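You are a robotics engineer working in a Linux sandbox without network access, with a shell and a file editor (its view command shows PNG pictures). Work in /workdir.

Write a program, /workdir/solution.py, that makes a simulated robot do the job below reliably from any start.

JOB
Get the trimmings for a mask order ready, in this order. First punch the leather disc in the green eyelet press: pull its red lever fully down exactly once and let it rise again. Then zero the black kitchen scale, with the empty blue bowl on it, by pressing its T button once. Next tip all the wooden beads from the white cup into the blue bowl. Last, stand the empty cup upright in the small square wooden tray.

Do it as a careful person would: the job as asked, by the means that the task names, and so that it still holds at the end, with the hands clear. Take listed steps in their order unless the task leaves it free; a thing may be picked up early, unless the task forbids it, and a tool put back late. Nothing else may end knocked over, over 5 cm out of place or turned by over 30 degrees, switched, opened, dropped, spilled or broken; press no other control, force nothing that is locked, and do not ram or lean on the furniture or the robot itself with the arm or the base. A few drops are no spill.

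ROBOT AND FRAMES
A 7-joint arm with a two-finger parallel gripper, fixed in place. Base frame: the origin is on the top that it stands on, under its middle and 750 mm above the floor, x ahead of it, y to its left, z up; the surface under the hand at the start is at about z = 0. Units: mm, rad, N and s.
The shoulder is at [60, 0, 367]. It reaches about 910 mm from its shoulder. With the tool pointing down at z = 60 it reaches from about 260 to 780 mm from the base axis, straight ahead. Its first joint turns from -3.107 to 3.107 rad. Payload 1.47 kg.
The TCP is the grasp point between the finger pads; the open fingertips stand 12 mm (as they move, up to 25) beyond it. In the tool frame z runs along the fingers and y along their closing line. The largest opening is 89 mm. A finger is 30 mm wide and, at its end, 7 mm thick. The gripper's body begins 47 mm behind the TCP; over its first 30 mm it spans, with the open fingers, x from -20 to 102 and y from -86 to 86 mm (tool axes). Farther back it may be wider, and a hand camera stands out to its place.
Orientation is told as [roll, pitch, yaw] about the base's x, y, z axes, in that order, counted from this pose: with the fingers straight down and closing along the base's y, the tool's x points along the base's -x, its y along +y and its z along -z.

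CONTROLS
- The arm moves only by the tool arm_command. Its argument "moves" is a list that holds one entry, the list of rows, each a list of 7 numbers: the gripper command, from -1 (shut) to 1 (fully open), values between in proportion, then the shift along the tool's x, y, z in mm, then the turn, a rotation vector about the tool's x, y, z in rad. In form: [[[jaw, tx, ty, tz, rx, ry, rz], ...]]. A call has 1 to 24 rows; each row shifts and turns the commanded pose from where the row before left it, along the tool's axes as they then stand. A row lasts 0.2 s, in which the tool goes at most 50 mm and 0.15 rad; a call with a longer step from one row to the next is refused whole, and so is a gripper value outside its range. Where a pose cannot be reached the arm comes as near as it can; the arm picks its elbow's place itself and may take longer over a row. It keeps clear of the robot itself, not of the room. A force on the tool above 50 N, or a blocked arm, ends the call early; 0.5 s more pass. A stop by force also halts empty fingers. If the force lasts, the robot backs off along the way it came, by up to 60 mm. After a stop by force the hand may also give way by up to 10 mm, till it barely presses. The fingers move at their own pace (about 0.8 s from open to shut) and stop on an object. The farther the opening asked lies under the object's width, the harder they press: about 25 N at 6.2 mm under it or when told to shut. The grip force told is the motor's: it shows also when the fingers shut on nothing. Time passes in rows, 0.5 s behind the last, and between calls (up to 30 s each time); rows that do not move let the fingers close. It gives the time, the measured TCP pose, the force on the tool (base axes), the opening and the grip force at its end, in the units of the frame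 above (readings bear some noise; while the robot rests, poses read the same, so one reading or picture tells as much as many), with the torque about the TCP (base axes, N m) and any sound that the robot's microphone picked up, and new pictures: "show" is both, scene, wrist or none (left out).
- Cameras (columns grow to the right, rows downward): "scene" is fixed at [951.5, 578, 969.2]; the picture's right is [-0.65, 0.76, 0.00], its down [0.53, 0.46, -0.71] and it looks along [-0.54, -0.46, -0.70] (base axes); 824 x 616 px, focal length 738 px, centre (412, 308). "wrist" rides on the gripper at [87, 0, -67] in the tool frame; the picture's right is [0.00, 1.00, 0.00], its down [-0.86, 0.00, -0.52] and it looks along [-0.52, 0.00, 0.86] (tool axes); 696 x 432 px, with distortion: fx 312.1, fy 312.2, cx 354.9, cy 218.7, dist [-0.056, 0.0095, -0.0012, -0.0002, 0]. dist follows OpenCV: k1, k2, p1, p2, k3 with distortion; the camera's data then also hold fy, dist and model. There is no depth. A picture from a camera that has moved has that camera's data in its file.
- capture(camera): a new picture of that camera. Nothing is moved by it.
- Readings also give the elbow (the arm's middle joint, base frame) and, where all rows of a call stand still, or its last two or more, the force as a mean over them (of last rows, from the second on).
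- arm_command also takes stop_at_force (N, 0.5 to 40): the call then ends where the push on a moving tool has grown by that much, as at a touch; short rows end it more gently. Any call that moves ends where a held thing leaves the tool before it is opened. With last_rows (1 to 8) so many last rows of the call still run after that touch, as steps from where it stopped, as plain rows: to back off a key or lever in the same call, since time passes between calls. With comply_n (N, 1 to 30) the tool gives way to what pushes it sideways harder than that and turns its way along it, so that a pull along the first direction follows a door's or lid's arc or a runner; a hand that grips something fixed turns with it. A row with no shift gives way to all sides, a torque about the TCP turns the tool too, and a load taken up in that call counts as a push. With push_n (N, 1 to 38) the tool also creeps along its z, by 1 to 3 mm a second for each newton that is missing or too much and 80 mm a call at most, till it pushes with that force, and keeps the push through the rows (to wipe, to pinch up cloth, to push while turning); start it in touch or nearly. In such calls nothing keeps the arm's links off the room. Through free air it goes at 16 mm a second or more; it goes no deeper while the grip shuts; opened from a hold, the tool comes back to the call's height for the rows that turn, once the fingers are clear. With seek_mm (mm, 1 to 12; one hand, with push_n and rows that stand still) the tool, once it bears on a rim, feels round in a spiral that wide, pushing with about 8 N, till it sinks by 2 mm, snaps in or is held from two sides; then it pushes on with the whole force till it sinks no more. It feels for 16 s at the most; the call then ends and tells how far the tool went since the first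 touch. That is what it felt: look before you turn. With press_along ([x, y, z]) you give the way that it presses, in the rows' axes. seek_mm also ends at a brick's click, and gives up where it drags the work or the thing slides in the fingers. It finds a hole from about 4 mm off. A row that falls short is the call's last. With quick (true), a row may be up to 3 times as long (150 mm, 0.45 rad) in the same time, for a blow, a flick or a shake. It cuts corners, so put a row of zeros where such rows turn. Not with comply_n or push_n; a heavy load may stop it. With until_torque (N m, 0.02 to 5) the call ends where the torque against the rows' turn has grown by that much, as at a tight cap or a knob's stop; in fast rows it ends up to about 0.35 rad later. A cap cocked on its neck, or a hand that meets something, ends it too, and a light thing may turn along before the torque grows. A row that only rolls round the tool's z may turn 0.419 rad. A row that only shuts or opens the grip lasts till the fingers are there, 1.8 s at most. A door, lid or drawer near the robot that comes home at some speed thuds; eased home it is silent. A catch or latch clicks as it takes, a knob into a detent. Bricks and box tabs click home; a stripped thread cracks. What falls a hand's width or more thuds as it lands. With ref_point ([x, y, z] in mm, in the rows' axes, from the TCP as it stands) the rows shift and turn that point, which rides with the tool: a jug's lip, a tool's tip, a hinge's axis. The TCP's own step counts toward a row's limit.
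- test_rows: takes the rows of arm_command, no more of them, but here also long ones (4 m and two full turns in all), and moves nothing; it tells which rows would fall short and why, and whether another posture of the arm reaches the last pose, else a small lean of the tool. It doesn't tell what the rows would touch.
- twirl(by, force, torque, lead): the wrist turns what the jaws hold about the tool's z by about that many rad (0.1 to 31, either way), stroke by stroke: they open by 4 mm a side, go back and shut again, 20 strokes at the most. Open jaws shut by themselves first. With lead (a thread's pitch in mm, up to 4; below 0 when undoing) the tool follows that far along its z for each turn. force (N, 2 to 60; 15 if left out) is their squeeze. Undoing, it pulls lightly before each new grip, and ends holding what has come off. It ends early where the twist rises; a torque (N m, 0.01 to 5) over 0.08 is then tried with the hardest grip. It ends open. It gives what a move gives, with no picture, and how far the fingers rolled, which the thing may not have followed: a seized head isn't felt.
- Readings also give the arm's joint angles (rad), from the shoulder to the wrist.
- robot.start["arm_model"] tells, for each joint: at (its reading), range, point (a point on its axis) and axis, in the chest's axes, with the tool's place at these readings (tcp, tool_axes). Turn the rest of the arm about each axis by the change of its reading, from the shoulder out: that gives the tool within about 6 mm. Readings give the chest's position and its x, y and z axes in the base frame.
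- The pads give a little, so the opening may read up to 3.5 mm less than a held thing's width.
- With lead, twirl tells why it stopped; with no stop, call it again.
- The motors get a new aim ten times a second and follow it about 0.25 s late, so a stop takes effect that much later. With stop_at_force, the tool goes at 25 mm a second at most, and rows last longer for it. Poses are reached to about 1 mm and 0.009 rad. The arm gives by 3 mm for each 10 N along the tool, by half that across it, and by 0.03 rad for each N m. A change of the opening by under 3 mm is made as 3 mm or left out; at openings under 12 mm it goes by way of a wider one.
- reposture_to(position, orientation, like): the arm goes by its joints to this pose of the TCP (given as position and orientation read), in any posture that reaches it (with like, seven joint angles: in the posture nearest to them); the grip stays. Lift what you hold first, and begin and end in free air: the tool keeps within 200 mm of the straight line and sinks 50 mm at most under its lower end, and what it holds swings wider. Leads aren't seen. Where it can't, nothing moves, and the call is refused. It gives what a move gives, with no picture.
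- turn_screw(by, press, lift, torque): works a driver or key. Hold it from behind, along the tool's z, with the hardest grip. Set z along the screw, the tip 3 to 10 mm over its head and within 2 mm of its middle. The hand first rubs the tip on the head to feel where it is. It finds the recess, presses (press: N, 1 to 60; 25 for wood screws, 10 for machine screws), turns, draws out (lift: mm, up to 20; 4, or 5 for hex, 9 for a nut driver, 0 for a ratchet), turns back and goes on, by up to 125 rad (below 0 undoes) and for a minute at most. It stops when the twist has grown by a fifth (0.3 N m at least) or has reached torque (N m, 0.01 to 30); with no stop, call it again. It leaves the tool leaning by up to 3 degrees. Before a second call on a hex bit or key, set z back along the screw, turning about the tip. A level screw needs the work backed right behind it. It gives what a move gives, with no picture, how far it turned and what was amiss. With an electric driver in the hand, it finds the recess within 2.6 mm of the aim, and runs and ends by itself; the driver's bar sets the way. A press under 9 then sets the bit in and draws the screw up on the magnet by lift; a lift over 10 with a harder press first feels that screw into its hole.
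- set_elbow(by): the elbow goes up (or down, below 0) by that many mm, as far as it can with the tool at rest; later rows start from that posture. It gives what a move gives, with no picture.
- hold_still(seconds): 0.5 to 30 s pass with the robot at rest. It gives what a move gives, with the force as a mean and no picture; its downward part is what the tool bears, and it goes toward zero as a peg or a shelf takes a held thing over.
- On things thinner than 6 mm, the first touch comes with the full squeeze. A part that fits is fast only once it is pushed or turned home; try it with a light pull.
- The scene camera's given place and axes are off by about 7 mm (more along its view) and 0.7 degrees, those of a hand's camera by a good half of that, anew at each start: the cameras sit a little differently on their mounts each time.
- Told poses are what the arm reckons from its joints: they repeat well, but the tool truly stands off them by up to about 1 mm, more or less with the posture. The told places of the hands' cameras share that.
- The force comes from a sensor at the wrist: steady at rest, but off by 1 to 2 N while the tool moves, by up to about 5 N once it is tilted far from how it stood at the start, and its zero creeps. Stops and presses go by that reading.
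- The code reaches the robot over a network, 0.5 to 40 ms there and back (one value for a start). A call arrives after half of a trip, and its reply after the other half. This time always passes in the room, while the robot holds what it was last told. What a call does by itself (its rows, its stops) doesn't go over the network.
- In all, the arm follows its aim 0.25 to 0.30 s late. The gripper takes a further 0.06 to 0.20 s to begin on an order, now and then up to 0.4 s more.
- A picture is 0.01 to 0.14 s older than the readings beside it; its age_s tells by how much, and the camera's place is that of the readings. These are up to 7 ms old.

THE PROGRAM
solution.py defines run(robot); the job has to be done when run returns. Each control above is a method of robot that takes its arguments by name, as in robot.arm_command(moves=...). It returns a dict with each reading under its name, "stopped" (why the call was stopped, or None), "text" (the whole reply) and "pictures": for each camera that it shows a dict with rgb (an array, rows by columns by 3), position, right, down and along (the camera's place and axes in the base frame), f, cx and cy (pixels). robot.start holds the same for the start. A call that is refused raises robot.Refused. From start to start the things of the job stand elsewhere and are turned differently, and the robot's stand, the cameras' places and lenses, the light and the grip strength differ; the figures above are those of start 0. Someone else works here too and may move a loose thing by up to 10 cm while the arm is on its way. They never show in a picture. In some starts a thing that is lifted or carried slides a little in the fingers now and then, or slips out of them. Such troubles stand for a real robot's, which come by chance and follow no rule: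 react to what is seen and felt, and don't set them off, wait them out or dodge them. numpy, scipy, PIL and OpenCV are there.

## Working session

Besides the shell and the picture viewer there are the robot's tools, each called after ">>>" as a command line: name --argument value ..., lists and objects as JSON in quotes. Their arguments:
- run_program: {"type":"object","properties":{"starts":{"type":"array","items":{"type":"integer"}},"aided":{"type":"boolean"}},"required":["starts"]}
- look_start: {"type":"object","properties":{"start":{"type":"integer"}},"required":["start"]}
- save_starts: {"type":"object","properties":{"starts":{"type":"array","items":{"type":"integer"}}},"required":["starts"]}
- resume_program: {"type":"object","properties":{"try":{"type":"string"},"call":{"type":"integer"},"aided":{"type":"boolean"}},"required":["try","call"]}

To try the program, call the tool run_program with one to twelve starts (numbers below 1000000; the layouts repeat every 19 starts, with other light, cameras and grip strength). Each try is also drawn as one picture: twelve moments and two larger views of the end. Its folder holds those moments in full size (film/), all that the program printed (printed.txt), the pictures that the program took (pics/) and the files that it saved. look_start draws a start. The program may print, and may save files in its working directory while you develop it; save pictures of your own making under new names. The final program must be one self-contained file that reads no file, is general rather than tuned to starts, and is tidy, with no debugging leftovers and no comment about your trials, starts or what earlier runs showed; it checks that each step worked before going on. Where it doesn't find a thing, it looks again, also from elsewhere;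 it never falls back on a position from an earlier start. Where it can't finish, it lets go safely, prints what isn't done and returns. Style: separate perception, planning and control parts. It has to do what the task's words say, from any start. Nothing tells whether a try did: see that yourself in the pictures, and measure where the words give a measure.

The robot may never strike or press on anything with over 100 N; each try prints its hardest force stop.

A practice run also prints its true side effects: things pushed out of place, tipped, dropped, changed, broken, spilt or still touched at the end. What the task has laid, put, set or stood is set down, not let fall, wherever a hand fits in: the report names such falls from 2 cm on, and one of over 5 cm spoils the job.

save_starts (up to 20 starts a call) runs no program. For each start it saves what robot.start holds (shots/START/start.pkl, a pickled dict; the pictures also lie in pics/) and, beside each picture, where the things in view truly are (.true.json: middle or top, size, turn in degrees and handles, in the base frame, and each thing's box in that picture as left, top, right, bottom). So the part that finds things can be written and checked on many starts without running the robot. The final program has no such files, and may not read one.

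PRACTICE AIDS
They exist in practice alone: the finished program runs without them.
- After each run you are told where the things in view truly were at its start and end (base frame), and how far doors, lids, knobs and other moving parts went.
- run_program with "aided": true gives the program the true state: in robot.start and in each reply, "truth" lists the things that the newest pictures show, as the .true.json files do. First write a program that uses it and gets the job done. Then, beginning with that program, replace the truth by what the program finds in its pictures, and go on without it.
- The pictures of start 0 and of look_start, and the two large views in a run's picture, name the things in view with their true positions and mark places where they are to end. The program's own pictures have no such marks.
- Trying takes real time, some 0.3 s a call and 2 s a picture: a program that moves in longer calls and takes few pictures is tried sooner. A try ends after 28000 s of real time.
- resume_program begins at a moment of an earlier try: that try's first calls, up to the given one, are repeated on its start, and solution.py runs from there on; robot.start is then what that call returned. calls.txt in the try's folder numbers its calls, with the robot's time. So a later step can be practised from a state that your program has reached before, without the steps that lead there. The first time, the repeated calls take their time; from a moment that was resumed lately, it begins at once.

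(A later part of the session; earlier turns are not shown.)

View /workdir/pics/sc0.png

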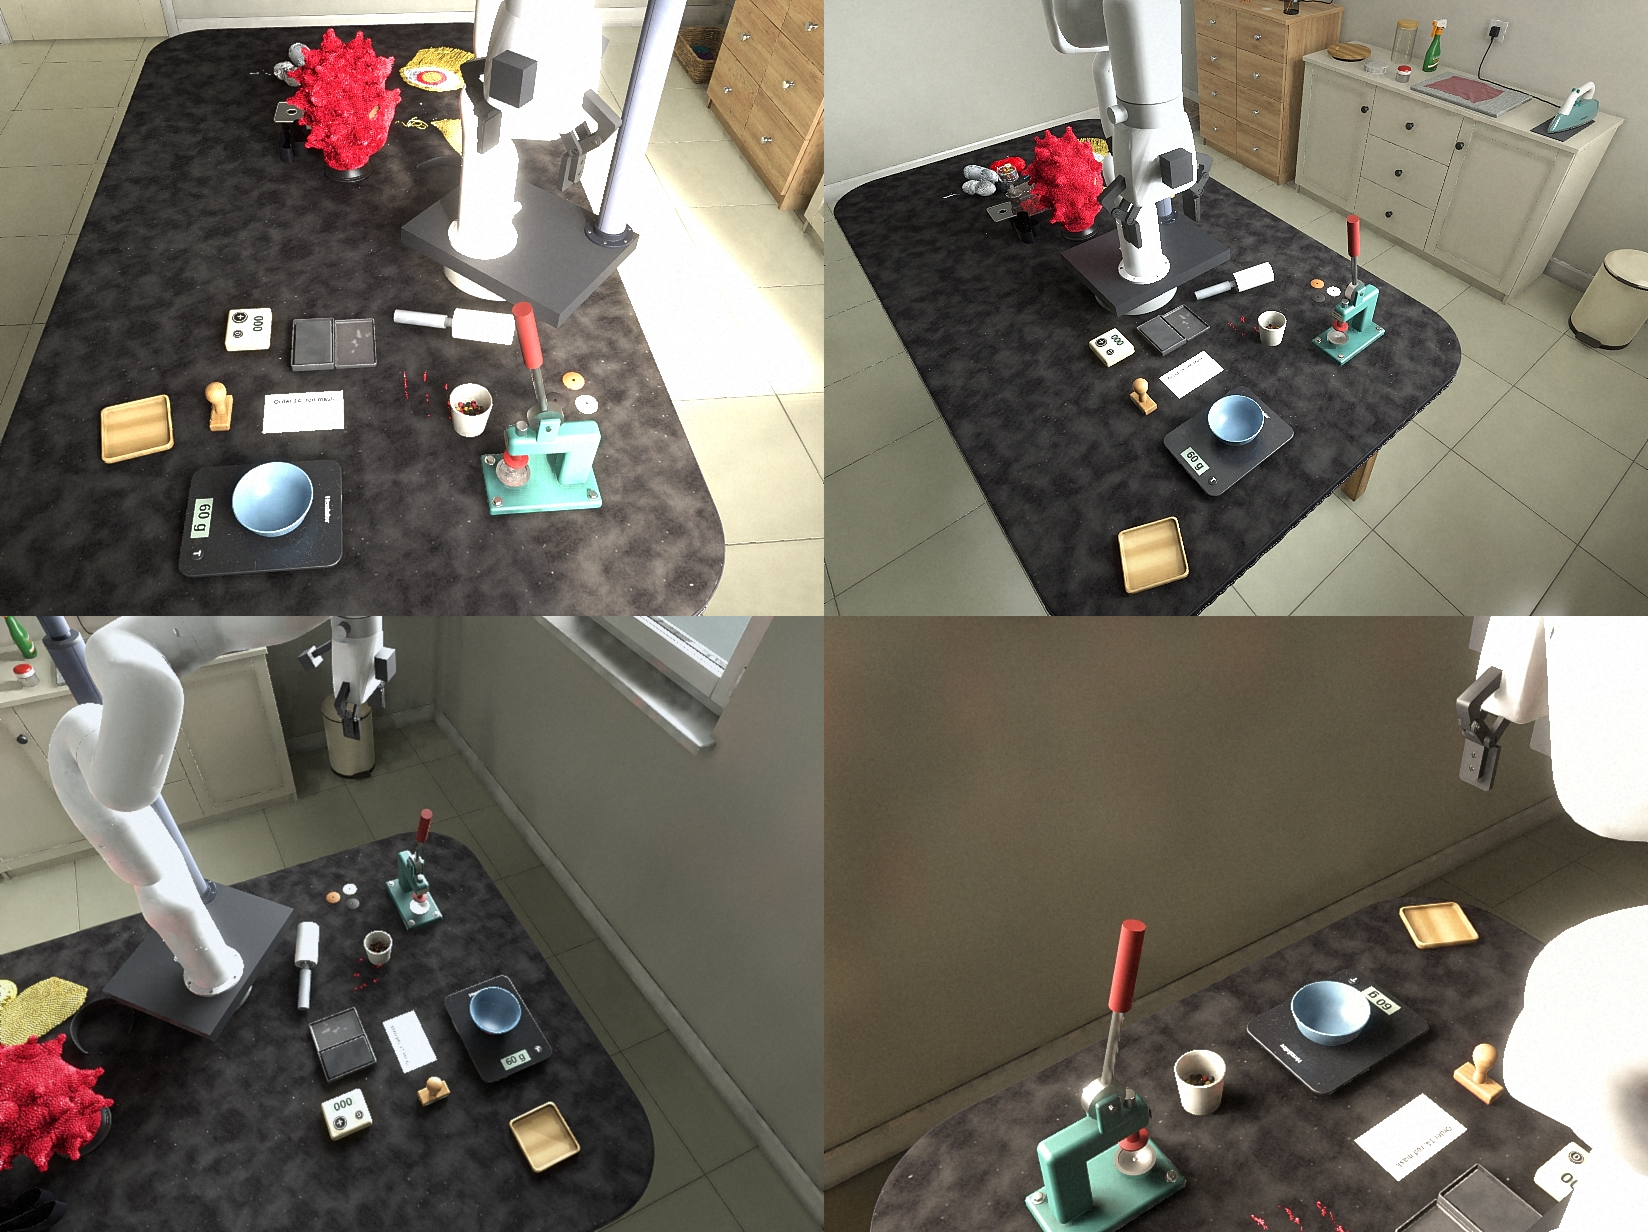

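View /workdir/pics/sc1.png

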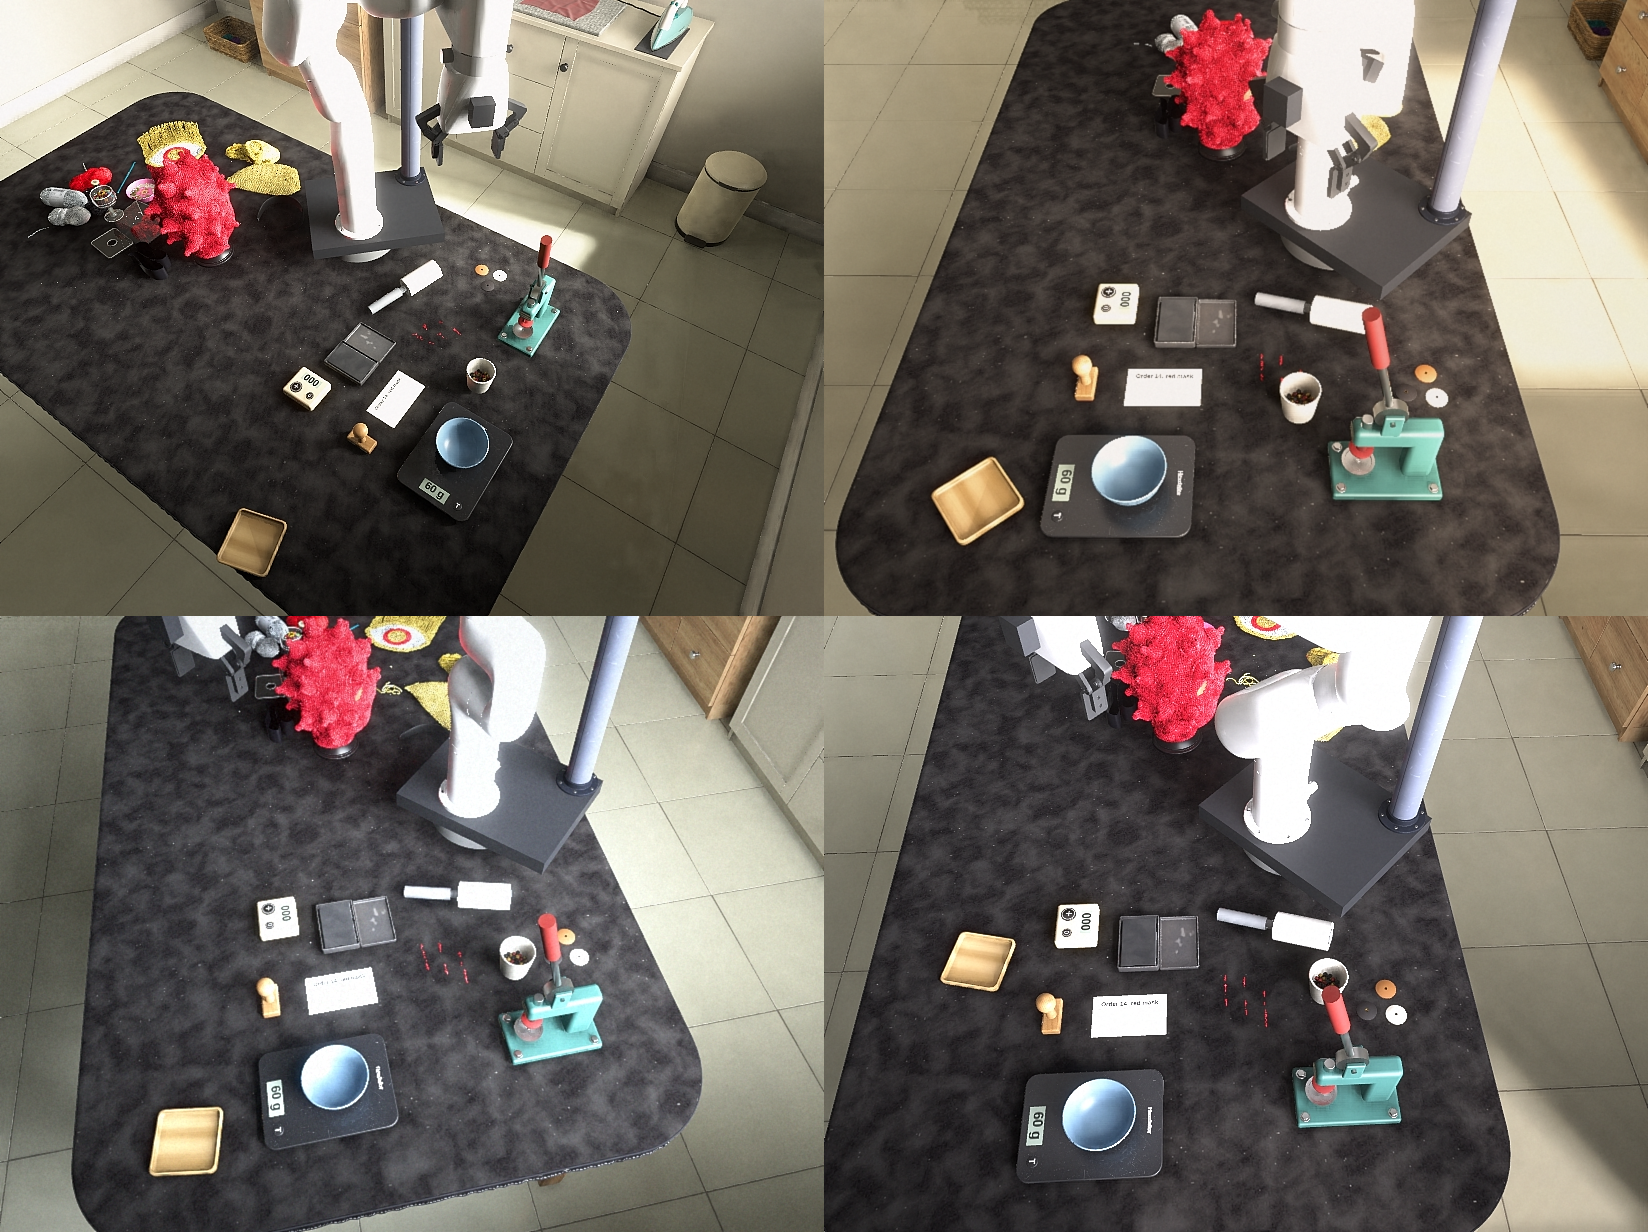

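View /workdir/pics/sc2.png

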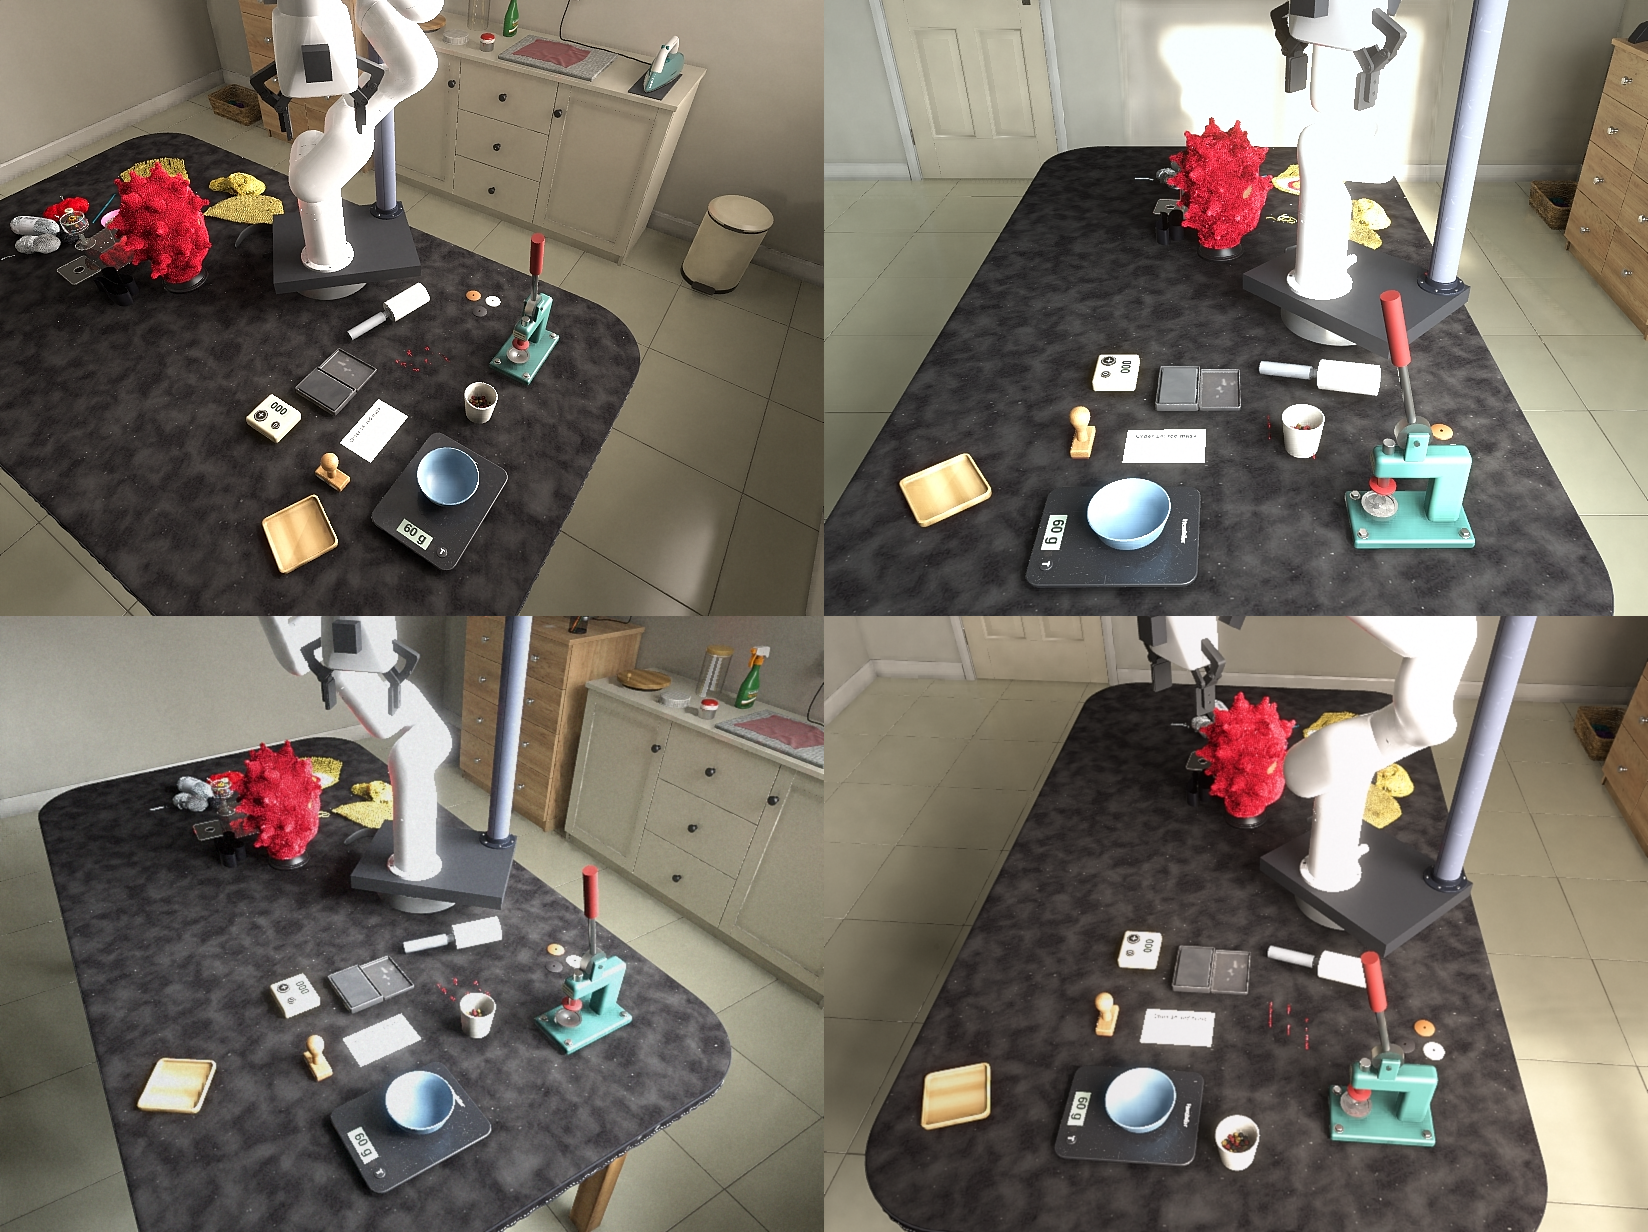

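View /workdir/pics/sc3.png

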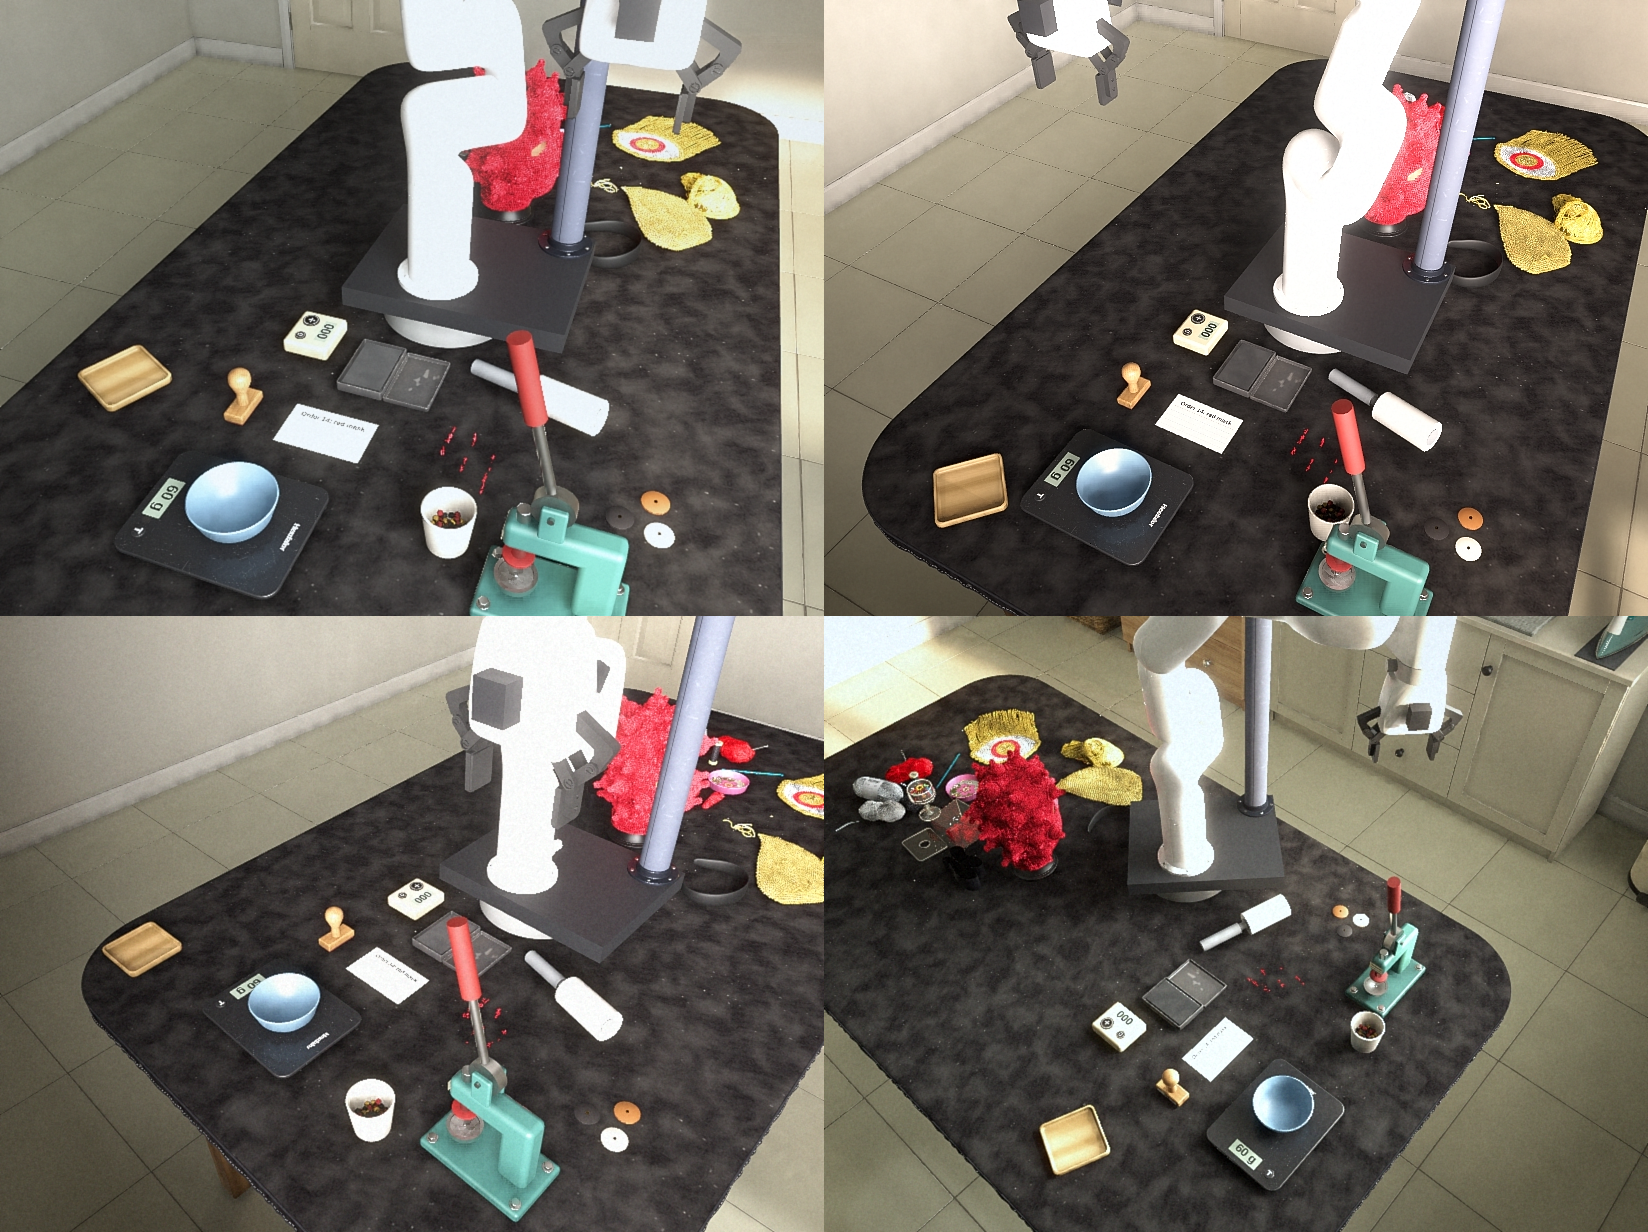

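View /workdir/pics/sc4.png

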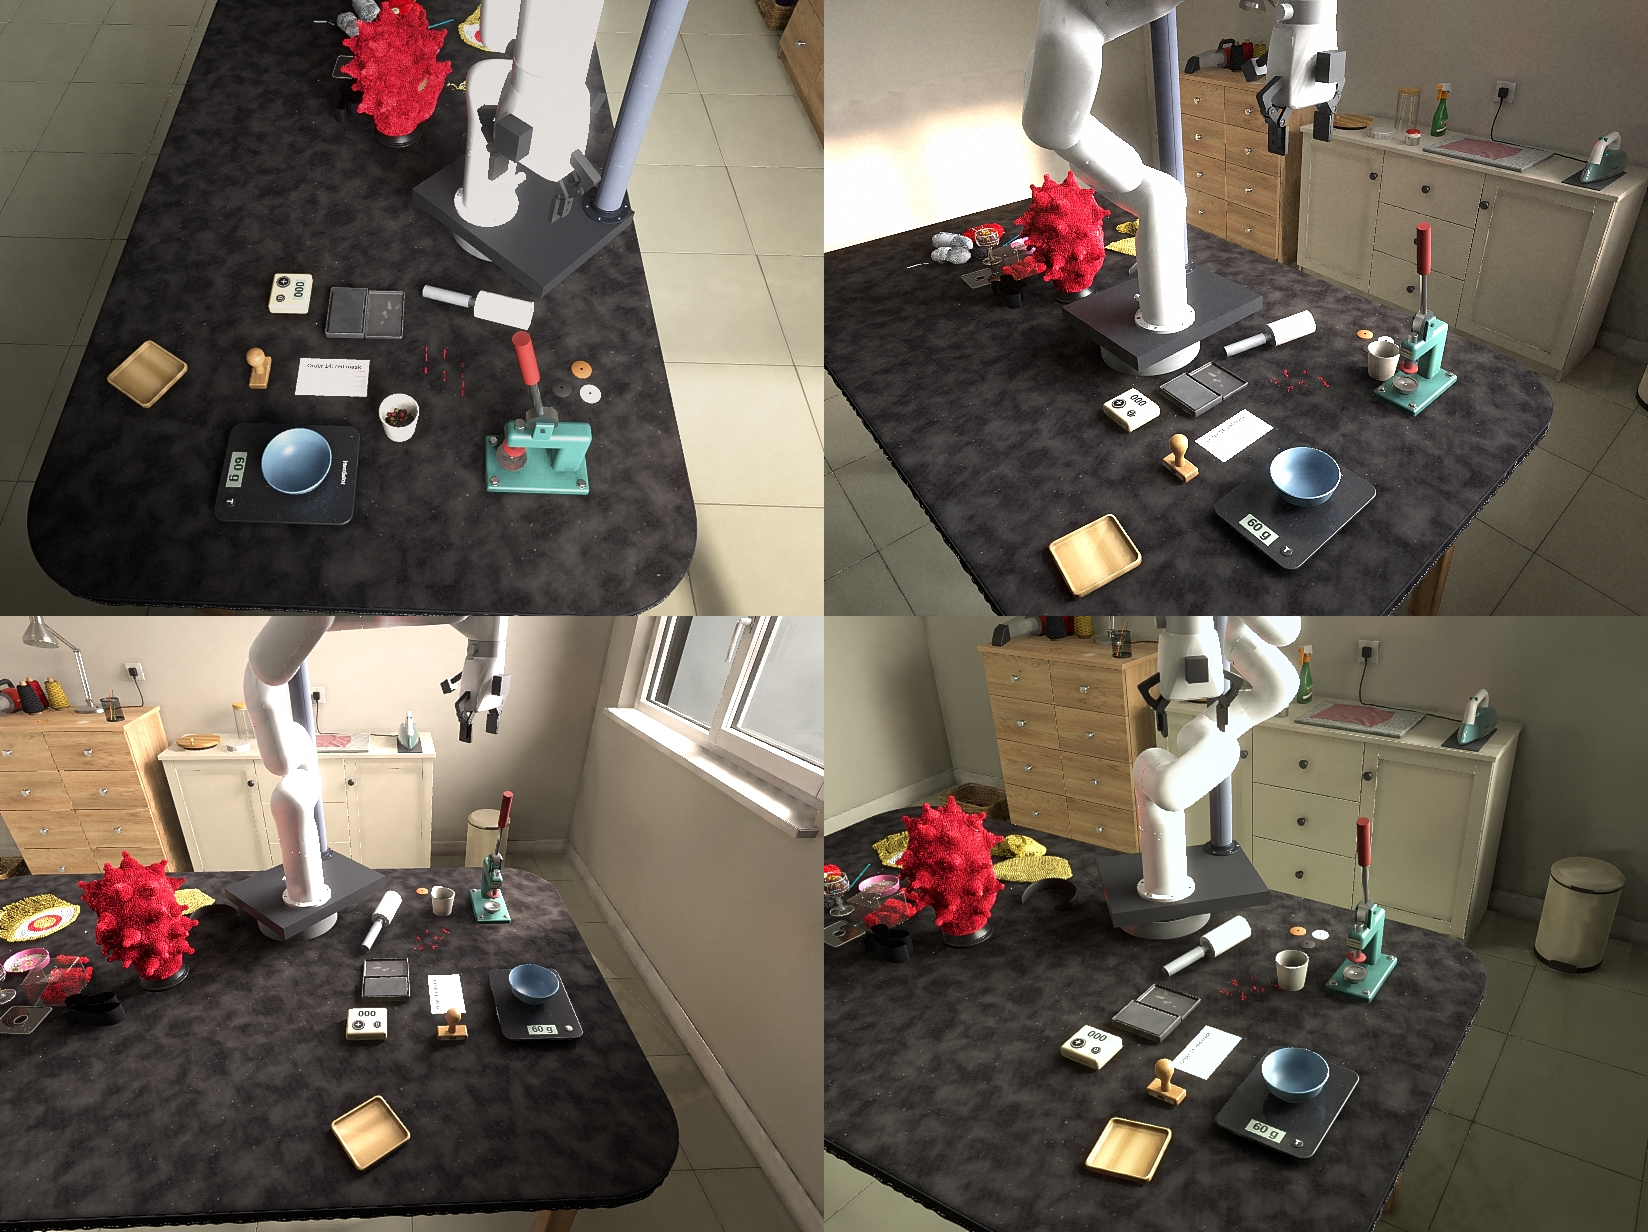

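View /workdir/pics/wr0.png

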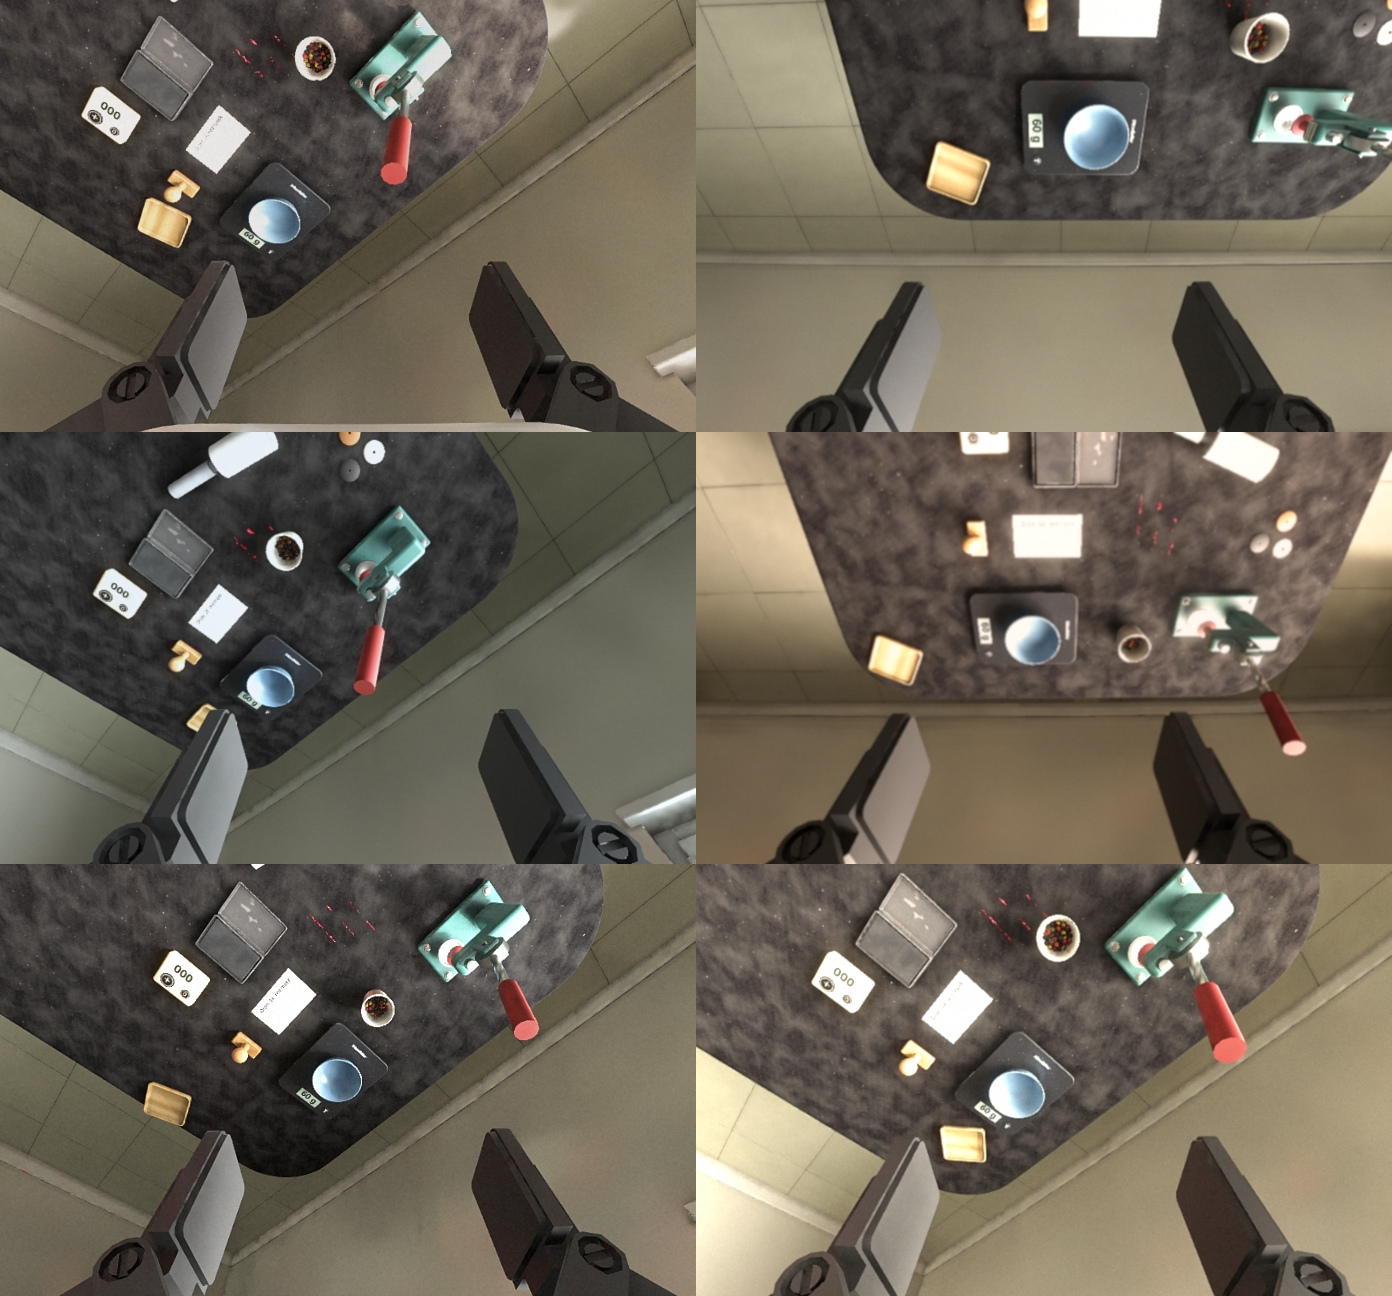

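```bash
cd /workdir; python3 -c "
import pickle,cv2,numpy as np
def crop(s,c,b,k):
    d=pickle.load(open(f'shots/{s}/start.pkl','rb'));im=d['pictures'][c]['rgb'][b[1]:b[3],b[0]:b[2],::-1]
    return cv2.resize(im,None,fx=k,fy=k,interpolation=cv2.INTER_CUBIC)
a=crop(14,'scene',(330,290,580,610),3);b=crop(3,'scene',(180,295,430,615),3)
cv2.imwrite('pics/z.png',np.hstack([a,b]))
"
```

```text
(no output)
```

View /workdir/pics/z.png

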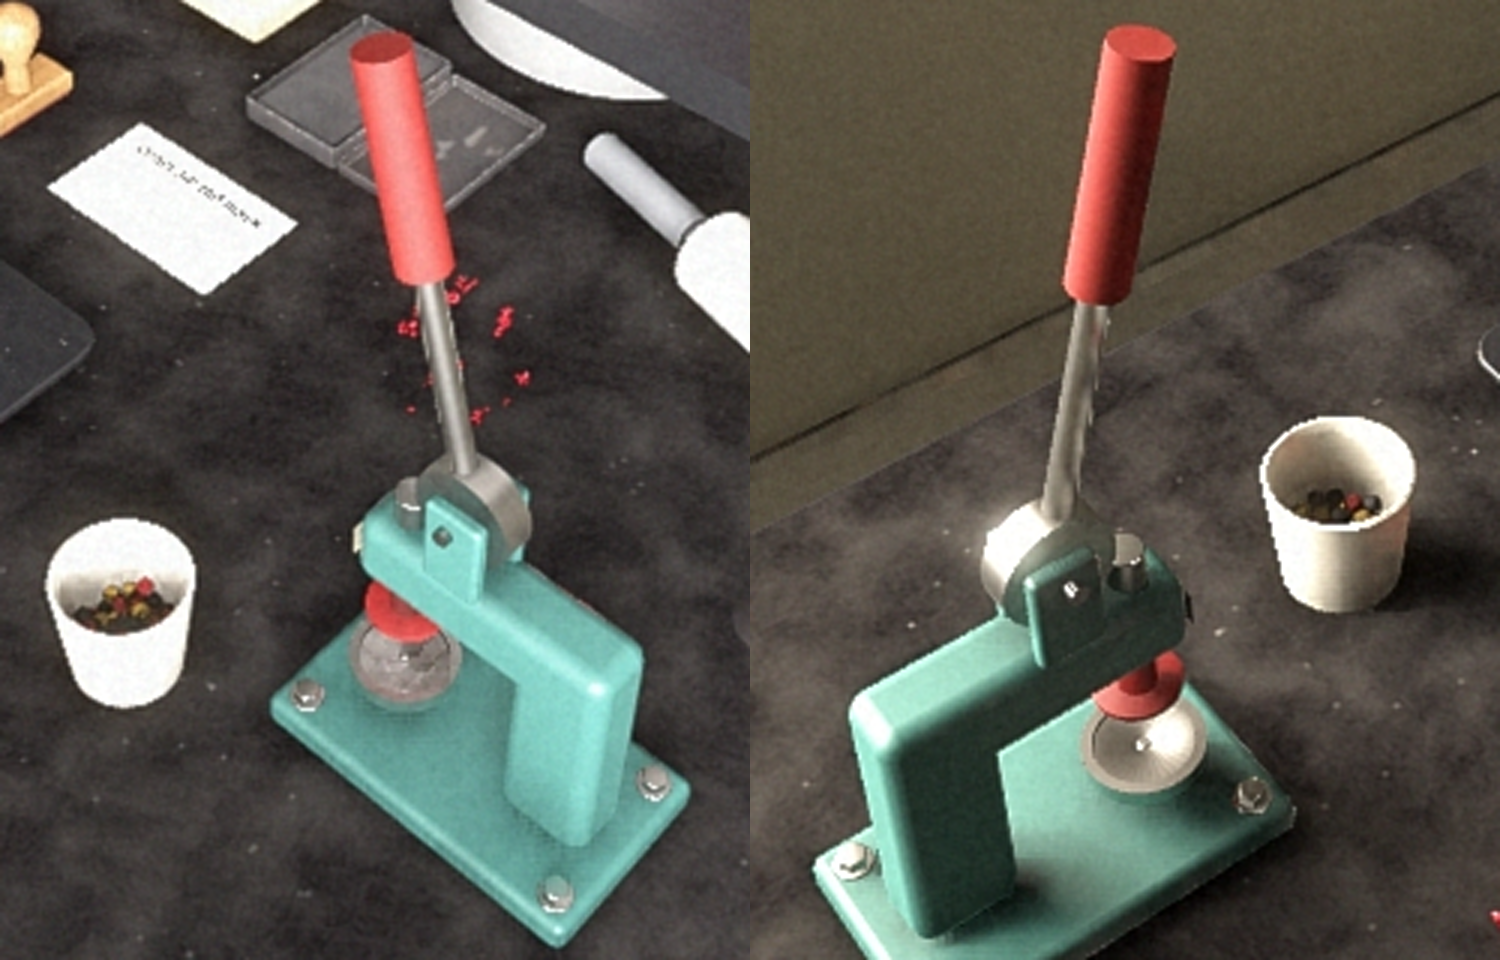

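```bash
mkdir -p /workdir/dev; cd /workdir; cat > dev/base.py <<'E'
import math, pickle, time
import numpy as np, cv2
from scipy.spatial.transform import Rotation as Rot
R0=np.diag([-1.,1,-1])
def Rz(a): return Rot.from_rotvec([0,0,a]).as_matrix()
def Ry(a): return Rot.from_rotvec([0,a,0]).as_matrix()
def Rx(a): return Rot.from_rotvec([a,0,0]).as_matrix()
def rpy2R(o): return Rot.from_euler('xyz',o).as_matrix()@R0
def R2rpy(R): return Rot.from_matrix(R@R0).as_euler('xyz')
def lean(az,th):
    "fingers point along azimuth az, th off the vertical, camera on the upper side"
    z=np.array([math.sin(th),0,-math.cos(th)]);x=np.array([math.cos(th),0,math.sin(th)])
    return Rz(az)@np.column_stack([x,np.cross(z,x),z])
CAM=np.array([87.,0,-67])
class Arm:
    def __init__(s,robot):
        s.r=robot;s.last=robot.start;s.jaw=1.;s.shots=[]
    @property
    def p(s): return np.array(s.last['position'])
    @property
    def R(s): return rpy2R(s.last['orientation'])
    def rows(s,poses,jaw,step=40,turn=.12):
        p,R=s.p,s.R;out=[]
        for p1,R1 in poses:
            rv=Rot.from_matrix(R.T@R1).as_rotvec();d=np.asarray(p1)-p
            n=max(1,math.ceil(np.linalg.norm(d)/step),math.ceil(np.linalg.norm(rv)/turn))
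            dR=Rot.from_rotvec(rv/n).as_matrix()
            for i in range(n):
                out.append([jaw,*(R.T@d/n),*(rv/n)]);R=R@dR
            p=np.asarray(p1)
        return [[float(v) for v in r] for r in out]
    def go(s,poses,jaw=None,step=40,turn=.12,**k):
        if jaw is not None:s.jaw=jaw
        rows=s.rows(poses,s.jaw,step,turn)
        for i in range(0,len(rows),24):
            s.last=s.r.arm_command(moves=[rows[i:i+24]],**k)
            if s.last['stopped']: print('STOP',s.last['stopped']);break
        p1,R1=poses[-1]
        print('go err',np.round(s.p-p1,1),round(np.linalg.norm(Rot.from_matrix(s.R.T@R1).as_rotvec()),3),'q',s.last['joint angles'],'F',s.last['ft_force'],'w',s.last['width'],'t',s.last['time_s'])
        return s.last
    def grip(s,jaw):
        s.jaw=jaw;s.last=s.r.arm_command(moves=[[[jaw,0,0,0,0,0,0]]]);return s.last
    def shot(s,cam='wrist',tag=''):
        r=s.r.capture(camera=cam)
        d=dict(pic=r['pictures'][cam],cam=cam,tag=tag,p=s.p,R=s.R,width=s.last['width'],q=s.last['joint angles'],truth=r.get('truth'))
        s.shots.append(d);return r
    def dump(s): pickle.dump(s.shots,open('shots.pkl','wb'))
def thing(truth,name):
    return next((t for t in truth if t['name']==name),None)
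E
cat > dev/ex1.py <<'E'
def run(robot):
    a=Arm(robot);T=robot.start['truth'];print(T)
    print([m for m in dir(robot) if not m.startswith('_')])
    R=lean(0,math.radians(31))
    p=np.array([500,0,480.])
    r=robot.reposture_to(position=p.tolist(),orientation=R2rpy(R).tolist(),like=[0,-.3,0,1.2,0,1.,0]);a.last=r
    print(r['text']);print(r.keys())
    r=a.shot('wrist','survey');print(r['text'],r.keys());a.shot('scene')
    lev=thing(T,'press lever');piv=np.array(lev['pivot']);ax=np.array(lev['axis']);ax/=np.linalg.norm(ax);az=math.atan2(ax[1],ax[0])
    def view(t,d,az,th,tag):
        R=lean(az,math.radians(th));look=R@np.array([-.52,0,.855])
        p=np.array(t)-d*look-R@CAM
        a.go([(p,R)]);a.shot('wrist',tag);a.shot('scene')
    view(piv+[0,0,40],330,az,95,'press side')
    view(piv+[0,0,40],350,az,60,'press 60')
    view(piv+[0,0,40],350,az,31,'press top')
    b=np.array(thing(T,'sorting bowl')['centre']);btn=np.array(thing(T,'kitchen scale tare button')['centre'])
    a.go([(np.array([520,80,450.]),lean(0,.5))])
    view((b*2+btn)/3,260,0,31,'scale')
    a.grip(-1);a.shot('wrist','shut');a.shot('scene')
    view(btn,170,0,31,'button')
    a.grip(1)
    t=np.array(thing(T,'wooden tray')['top'])
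    a.go([(a.p+[0,0,80],a.R)])
    view(t,230,math.atan2(t[1],t[0]-60),40,'tray')
    c=np.array(thing(T,'bead cup')['centre'])
    a.go([(np.array([450,0,250.]),lean(0,.5))])
    view(c,230,1.2,31,'cup')
    view(c,230,1.6,70,'cup side')
    a.dump()
E
cat dev/base.py dev/ex1.py > solution.py
```

```text
(no output)
```

>>> run_program --starts '[0]' --aided true

```text
start 0: the program ran to its end; ended at 29 s after 34 calls; force stops 0; side effects: none; picture: runs/002_start0/film.png
truly, at the start (base frame, mm): press lever middle [386.0, 321.0, 224.0], turned to -0.0 degrees (shut 0.0, open 65.0); kitchen scale tare button middle [771.0, 56.0, 19.0], slid to -0.0 (shut 0.0, open 2.0); bead cup middle [347.0, 195.0, 30.0], turned 11.0 degrees; sorting bowl middle [659.0, 90.0, 41.0], turned 45.0 degrees; wooden tray top [699.0, -192.0, 4.0], turned -32.0 degrees; press ram middle [396.0, 311.0, 109.0], slid to -0.0 (shut 0.0, open 24.0)
truly, at the end (base frame, mm): press lever middle [386.0, 321.0, 224.0], turned to -0.0 degrees (shut 0.0, open 65.0); kitchen scale tare button middle [771.0, 56.0, 19.0], slid to -0.0 (shut 0.0, open 2.0); bead cup middle [347.0, 195.0, 30.0], turned 11.0 degrees; sorting bowl middle [659.0, 90.0, 41.0], turned 45.0 degrees; wooden tray top [699.0, -192.0, 4.0], turned -32.0 degrees; lint roller middle [228.0, 5.0, 19.0], turned 114.0 degrees; roll of sticky tape middle [184.0, 101.0, 32.0], turned to 0.0 degrees (shut 0.0, open 360.0); ink pad middle [368.0, -85.0, 8.0], turned 45.0 degrees; index card middle [502.0, -21.0, 0.0], turned 135.0 degrees; press ram middle [396.0, 311.0, 109.0], slid to -0.0 (shut 0.0, open 24.0); leather disc middle [396.0, 311.0, 75.0], turned 45.0 degrees; leather disc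 middle [219.0, 276.0, 2.0], turned 45.0 degrees; leather disc middle [163.0, 276.0, 2.0], turned 45.0 degrees; leather disc middle [191.0, 318.0, 2.0], turned 45.0 degrees; rubber stamp middle [594.0, -113.0, 39.0], turned 45.0 degrees; row counter middle [445.0, -219.0, 12.0], turned 45.0 degrees
truly, parts that move: press lever turns from 0 (shut) to 65 (open) degrees: -0 at the start, -0 to -0 on the way, -0 at the end; kitchen scale tare button slides from 0 (shut) to 2 (open) mm: -0 at the start, -0 to -0 on the way, -0 at the end; press ram slides from 0 (shut) to 24 (open) mm: -0 at the start, -0 to -0 on the way, -0 at the end; roll of sticky tape turns from 0 (shut) to 360 (open) degrees: 0 at the start, 0 to 0 on the way, 0 at the end; zero key slides from 0 (shut) to 2 (open) mm: -0 at the start, -0 to -0 on the way, -0 at the end; count key slides from 0 (shut) to 2 (open) mm: -0 at the start, -0 to -0 on the way, -0 at the end
slides', 'axis': [0.0, 0.0, -1.0], 'now': -0.0, 'shut_open': [0.0, 2.0]}, {'name': 'bead cup', 'centre': [347.0, 195.0, 30.0], 'size': [66.0, 64.0, 60.0], 'yaw': 11.0, 'tilt': 0, 'foot_top_z': [0.0, 60.0]}, {'name': 'sorting bowl', 'centre': [659.0, 90.0, 41.0], 'size': [110.0, 107.0, 46.0], 'yaw': 45.0, 'tilt': 0, 'foot_top_z': [18.0, 64.0]}, {'name': 'wooden tray', 'top': [699.0, -192.0, 4.0], 'size': [92.0, 92.0], 'yaw': -32.0}, {'name': 'press ram', 'centre': [396.0, 311.0, 109.0], 'moves': 'slides', 'axis': [0.0, 0.0, -1.0], 'now': -0.0, 'shut_open': [0.0, 24.0]}]
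['Refused', 'start']
time_s: 3.0
position: [500.7, -0.3, 480.0]
orientation: [0.0, 0.543, 3.142]
ft_force: [0.3, 0.6, -0.9]
torque: [-0.07, -0.02, -0.04]
width: 88.9
grip_force: 0.1
joint angles: [-0.972, -0.754, 0.695, 2.262, 0.723, 1.031, -0.538]
elbow: [-9.0, 160.0, 608.0]
chest position: [0.0, -0.1, 367.1]
chest axes: [[1.0, 0.0, 0.0], [0.0, 1.0, 0.0], [0.0, 0.0, 1.0]]
dict_keys(['stopped', 'text', 'time_s', 'position', 'orientation', 'ft_force', 'torque', 'width', 'grip_force', 'joint angles', 'elbow', 'chest position', 'chest axes', 'truth', 'pictures'])
taken dict_keys(['stopped', 'text', 'taken', 'truth', 'pictures'])
go err [149.  -92.  111.3] 0.71 q [0.88, -2.021, -1.073, 3.161, -1.538, 1.044, 0.621] F [0.9, 1.2, -1.6] w 88.9 t 6.6
go err [  95.8 -131.7  -19.4] 0.402 q [0.901, -2.018, -1.044, 3.164, -1.508, 1.04, 0.614] F [1.2, 1.1, -1.6] w 88.9 t 7.4
go err [ 0.1  1.1 -0.1] 0.003 q [1.948, -0.948, -0.754, 2.354, -0.941, 1.159, 0.728] F [0.5, 0.4, -1.1] w 88.9 t 9.3
go err [-0.4 -1.1 -0.4] 0.005 q [1.595, -0.922, -0.927, 2.182, -1.08, 1.299, 0.925] F [0.2, 0.5, -0.3] w 88.9 t 11.6
go err [ 0.3 -0.2 -0.7] 0.006 q [2.147, -1.014, -1.845, 2.028, -1.7, 0.826, 1.182] F [0.3, 0.3, -0.5] w 88.9 t 13.8
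go err [0.8 0.  0.8] 0.004 q [2.36, -1.29, -2.054, 1.672, -1.855, 0.745, 1.096] F [0.4, 0.0, -0.8] w 0.0 t 17.1
go err [-0.6 -0.2 -0.8] 0.002 q [2.295, -1.169, -1.932, 1.737, -1.698, 0.822, 1.012] F [0.1, 0.3, -0.9] w 88.9 t 19.6
go err [ 1.  -0.2  0.3] 0.004 q [1.777, -1.094, -2.051, 2.012, -2.145, 0.592, 1.379] F [0.3, 0.4, -0.1] w 88.9 t 21.8
go err [-0.7  0.1 -1.6] 0.005 q [1.014, -0.794, -1.145, 2.763, -1.367, 0.63, 0.948] F [0.4, 0.0, -0.3] w 88.9 t 24.1
go err [-0.2 -0.5  0.2] 0.008 q [1.457, -0.939, -1.703, 2.92, -1.518, 0.391, -0.04] F [0.5, 0.0, -1.0] w 88.9 t 26.8
go err [-0.9  0.6 -0.2] 0.01 q [1.138, -1.658, -2.149, 2.531, -0.785, 0.939, -1.621] F [1.0, 1.3, -1.6] w 88.9 t 28.8
```

```bash
cd /workdir; ls runs/002_start0 runs/002_start0/pics runs/002_start0/film; cat runs/002_start0/calls.txt | cut -c1-200 | head -12; cat > dev/mont.py <<'E'
import sys,pickle,cv2,numpy as np
def mont(ims,cols,path,scale=1):
    h=max(i.shape[0] for i in ims);w=max(i.shape[1] for i in ims)
    ims=[np.pad(i,((0,h-i.shape[0]),(0,w-i.shape[1]),(0,0))) for i in ims]
    while len(ims)%cols: ims.append(np.zeros_like(ims[0]))
    m=np.vstack([np.hstack(ims[i:i+cols]) for i in range(0,len(ims),cols)])
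    if scale!=1:m=cv2.resize(m,None,fx=scale,fy=scale,interpolation=cv2.INTER_AREA if scale<1 else cv2.INTER_CUBIC)
    cv2.imwrite(path,m[...,::-1])
if __name__=='__main__':
    S=pickle.load(open(sys.argv[1]+'/shots.pkl','rb'))
    ims=[s['pic']['rgb'] for s in S if s['cam']==sys.argv[2]]
    if len(sys.argv)>5: ims=[ims[int(i)] for i in sys.argv[5].split(',')]
    mont(ims,int(sys.argv[3]),'/workdir/pics/m.png',float(sys.argv[4]))
E
python3 dev/mont.py runs/002_start0 wrist 2 1 0,3,4,5,6,7,8,9; cp pics/m.png pics/m1.png; python3 dev/mont.py runs/002_start0 scene 3 0.66
```

```text
runs/002_start0:
calls.txt
film
film.png
pics
printed.txt
shots.pkl
solution.py

runs/002_start0/film:
00_0s.png
01_3s.png
02_7s.png
03_7s.png
04_9s.png
05_14s.png
06_17s.png
07_22s.png
08_27s.png
09_27s.png
10_29s.png
11_29s.png

runs/002_start0/pics:
000_scene.json
000_scene.png
000_wrist.json
000_wrist.png
002_wrist.json
002_wrist.png
003_scene.json
003_scene.png
005_wrist.json
005_wrist.png
006_scene.json
006_scene.png
008_wrist.json
008_wrist.png
009_scene.json
009_scene.png
011_wrist.json
011_wrist.png
012_scene.json
012_scene.png
015_wrist.json
015_wrist.png
016_scene.json
016_scene.png
018_wrist.json
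018_wrist.png
019_scene.json
019_scene.png
021_wrist.json
021_wrist.png
022_scene.json
022_scene.png
026_wrist.json
026_wrist.png
027_scene.json
027_scene.png
031_wrist.json
031_wrist.png
032_scene.json
032_scene.png
034_wrist.json
034_wrist.png
035_scene.json
035_scene.png
1 3.0 s reposture_to
2 3.0 s capture
3 3.0 s capture
4 6.6 s arm_command
5 6.6 s capture
6 6.6 s capture
7 7.4 s arm_command
8 7.4 s capture
9 7.4 s capture
10 9.3 s arm_command
11 9.3 s capture
12 9.3 s capture
```

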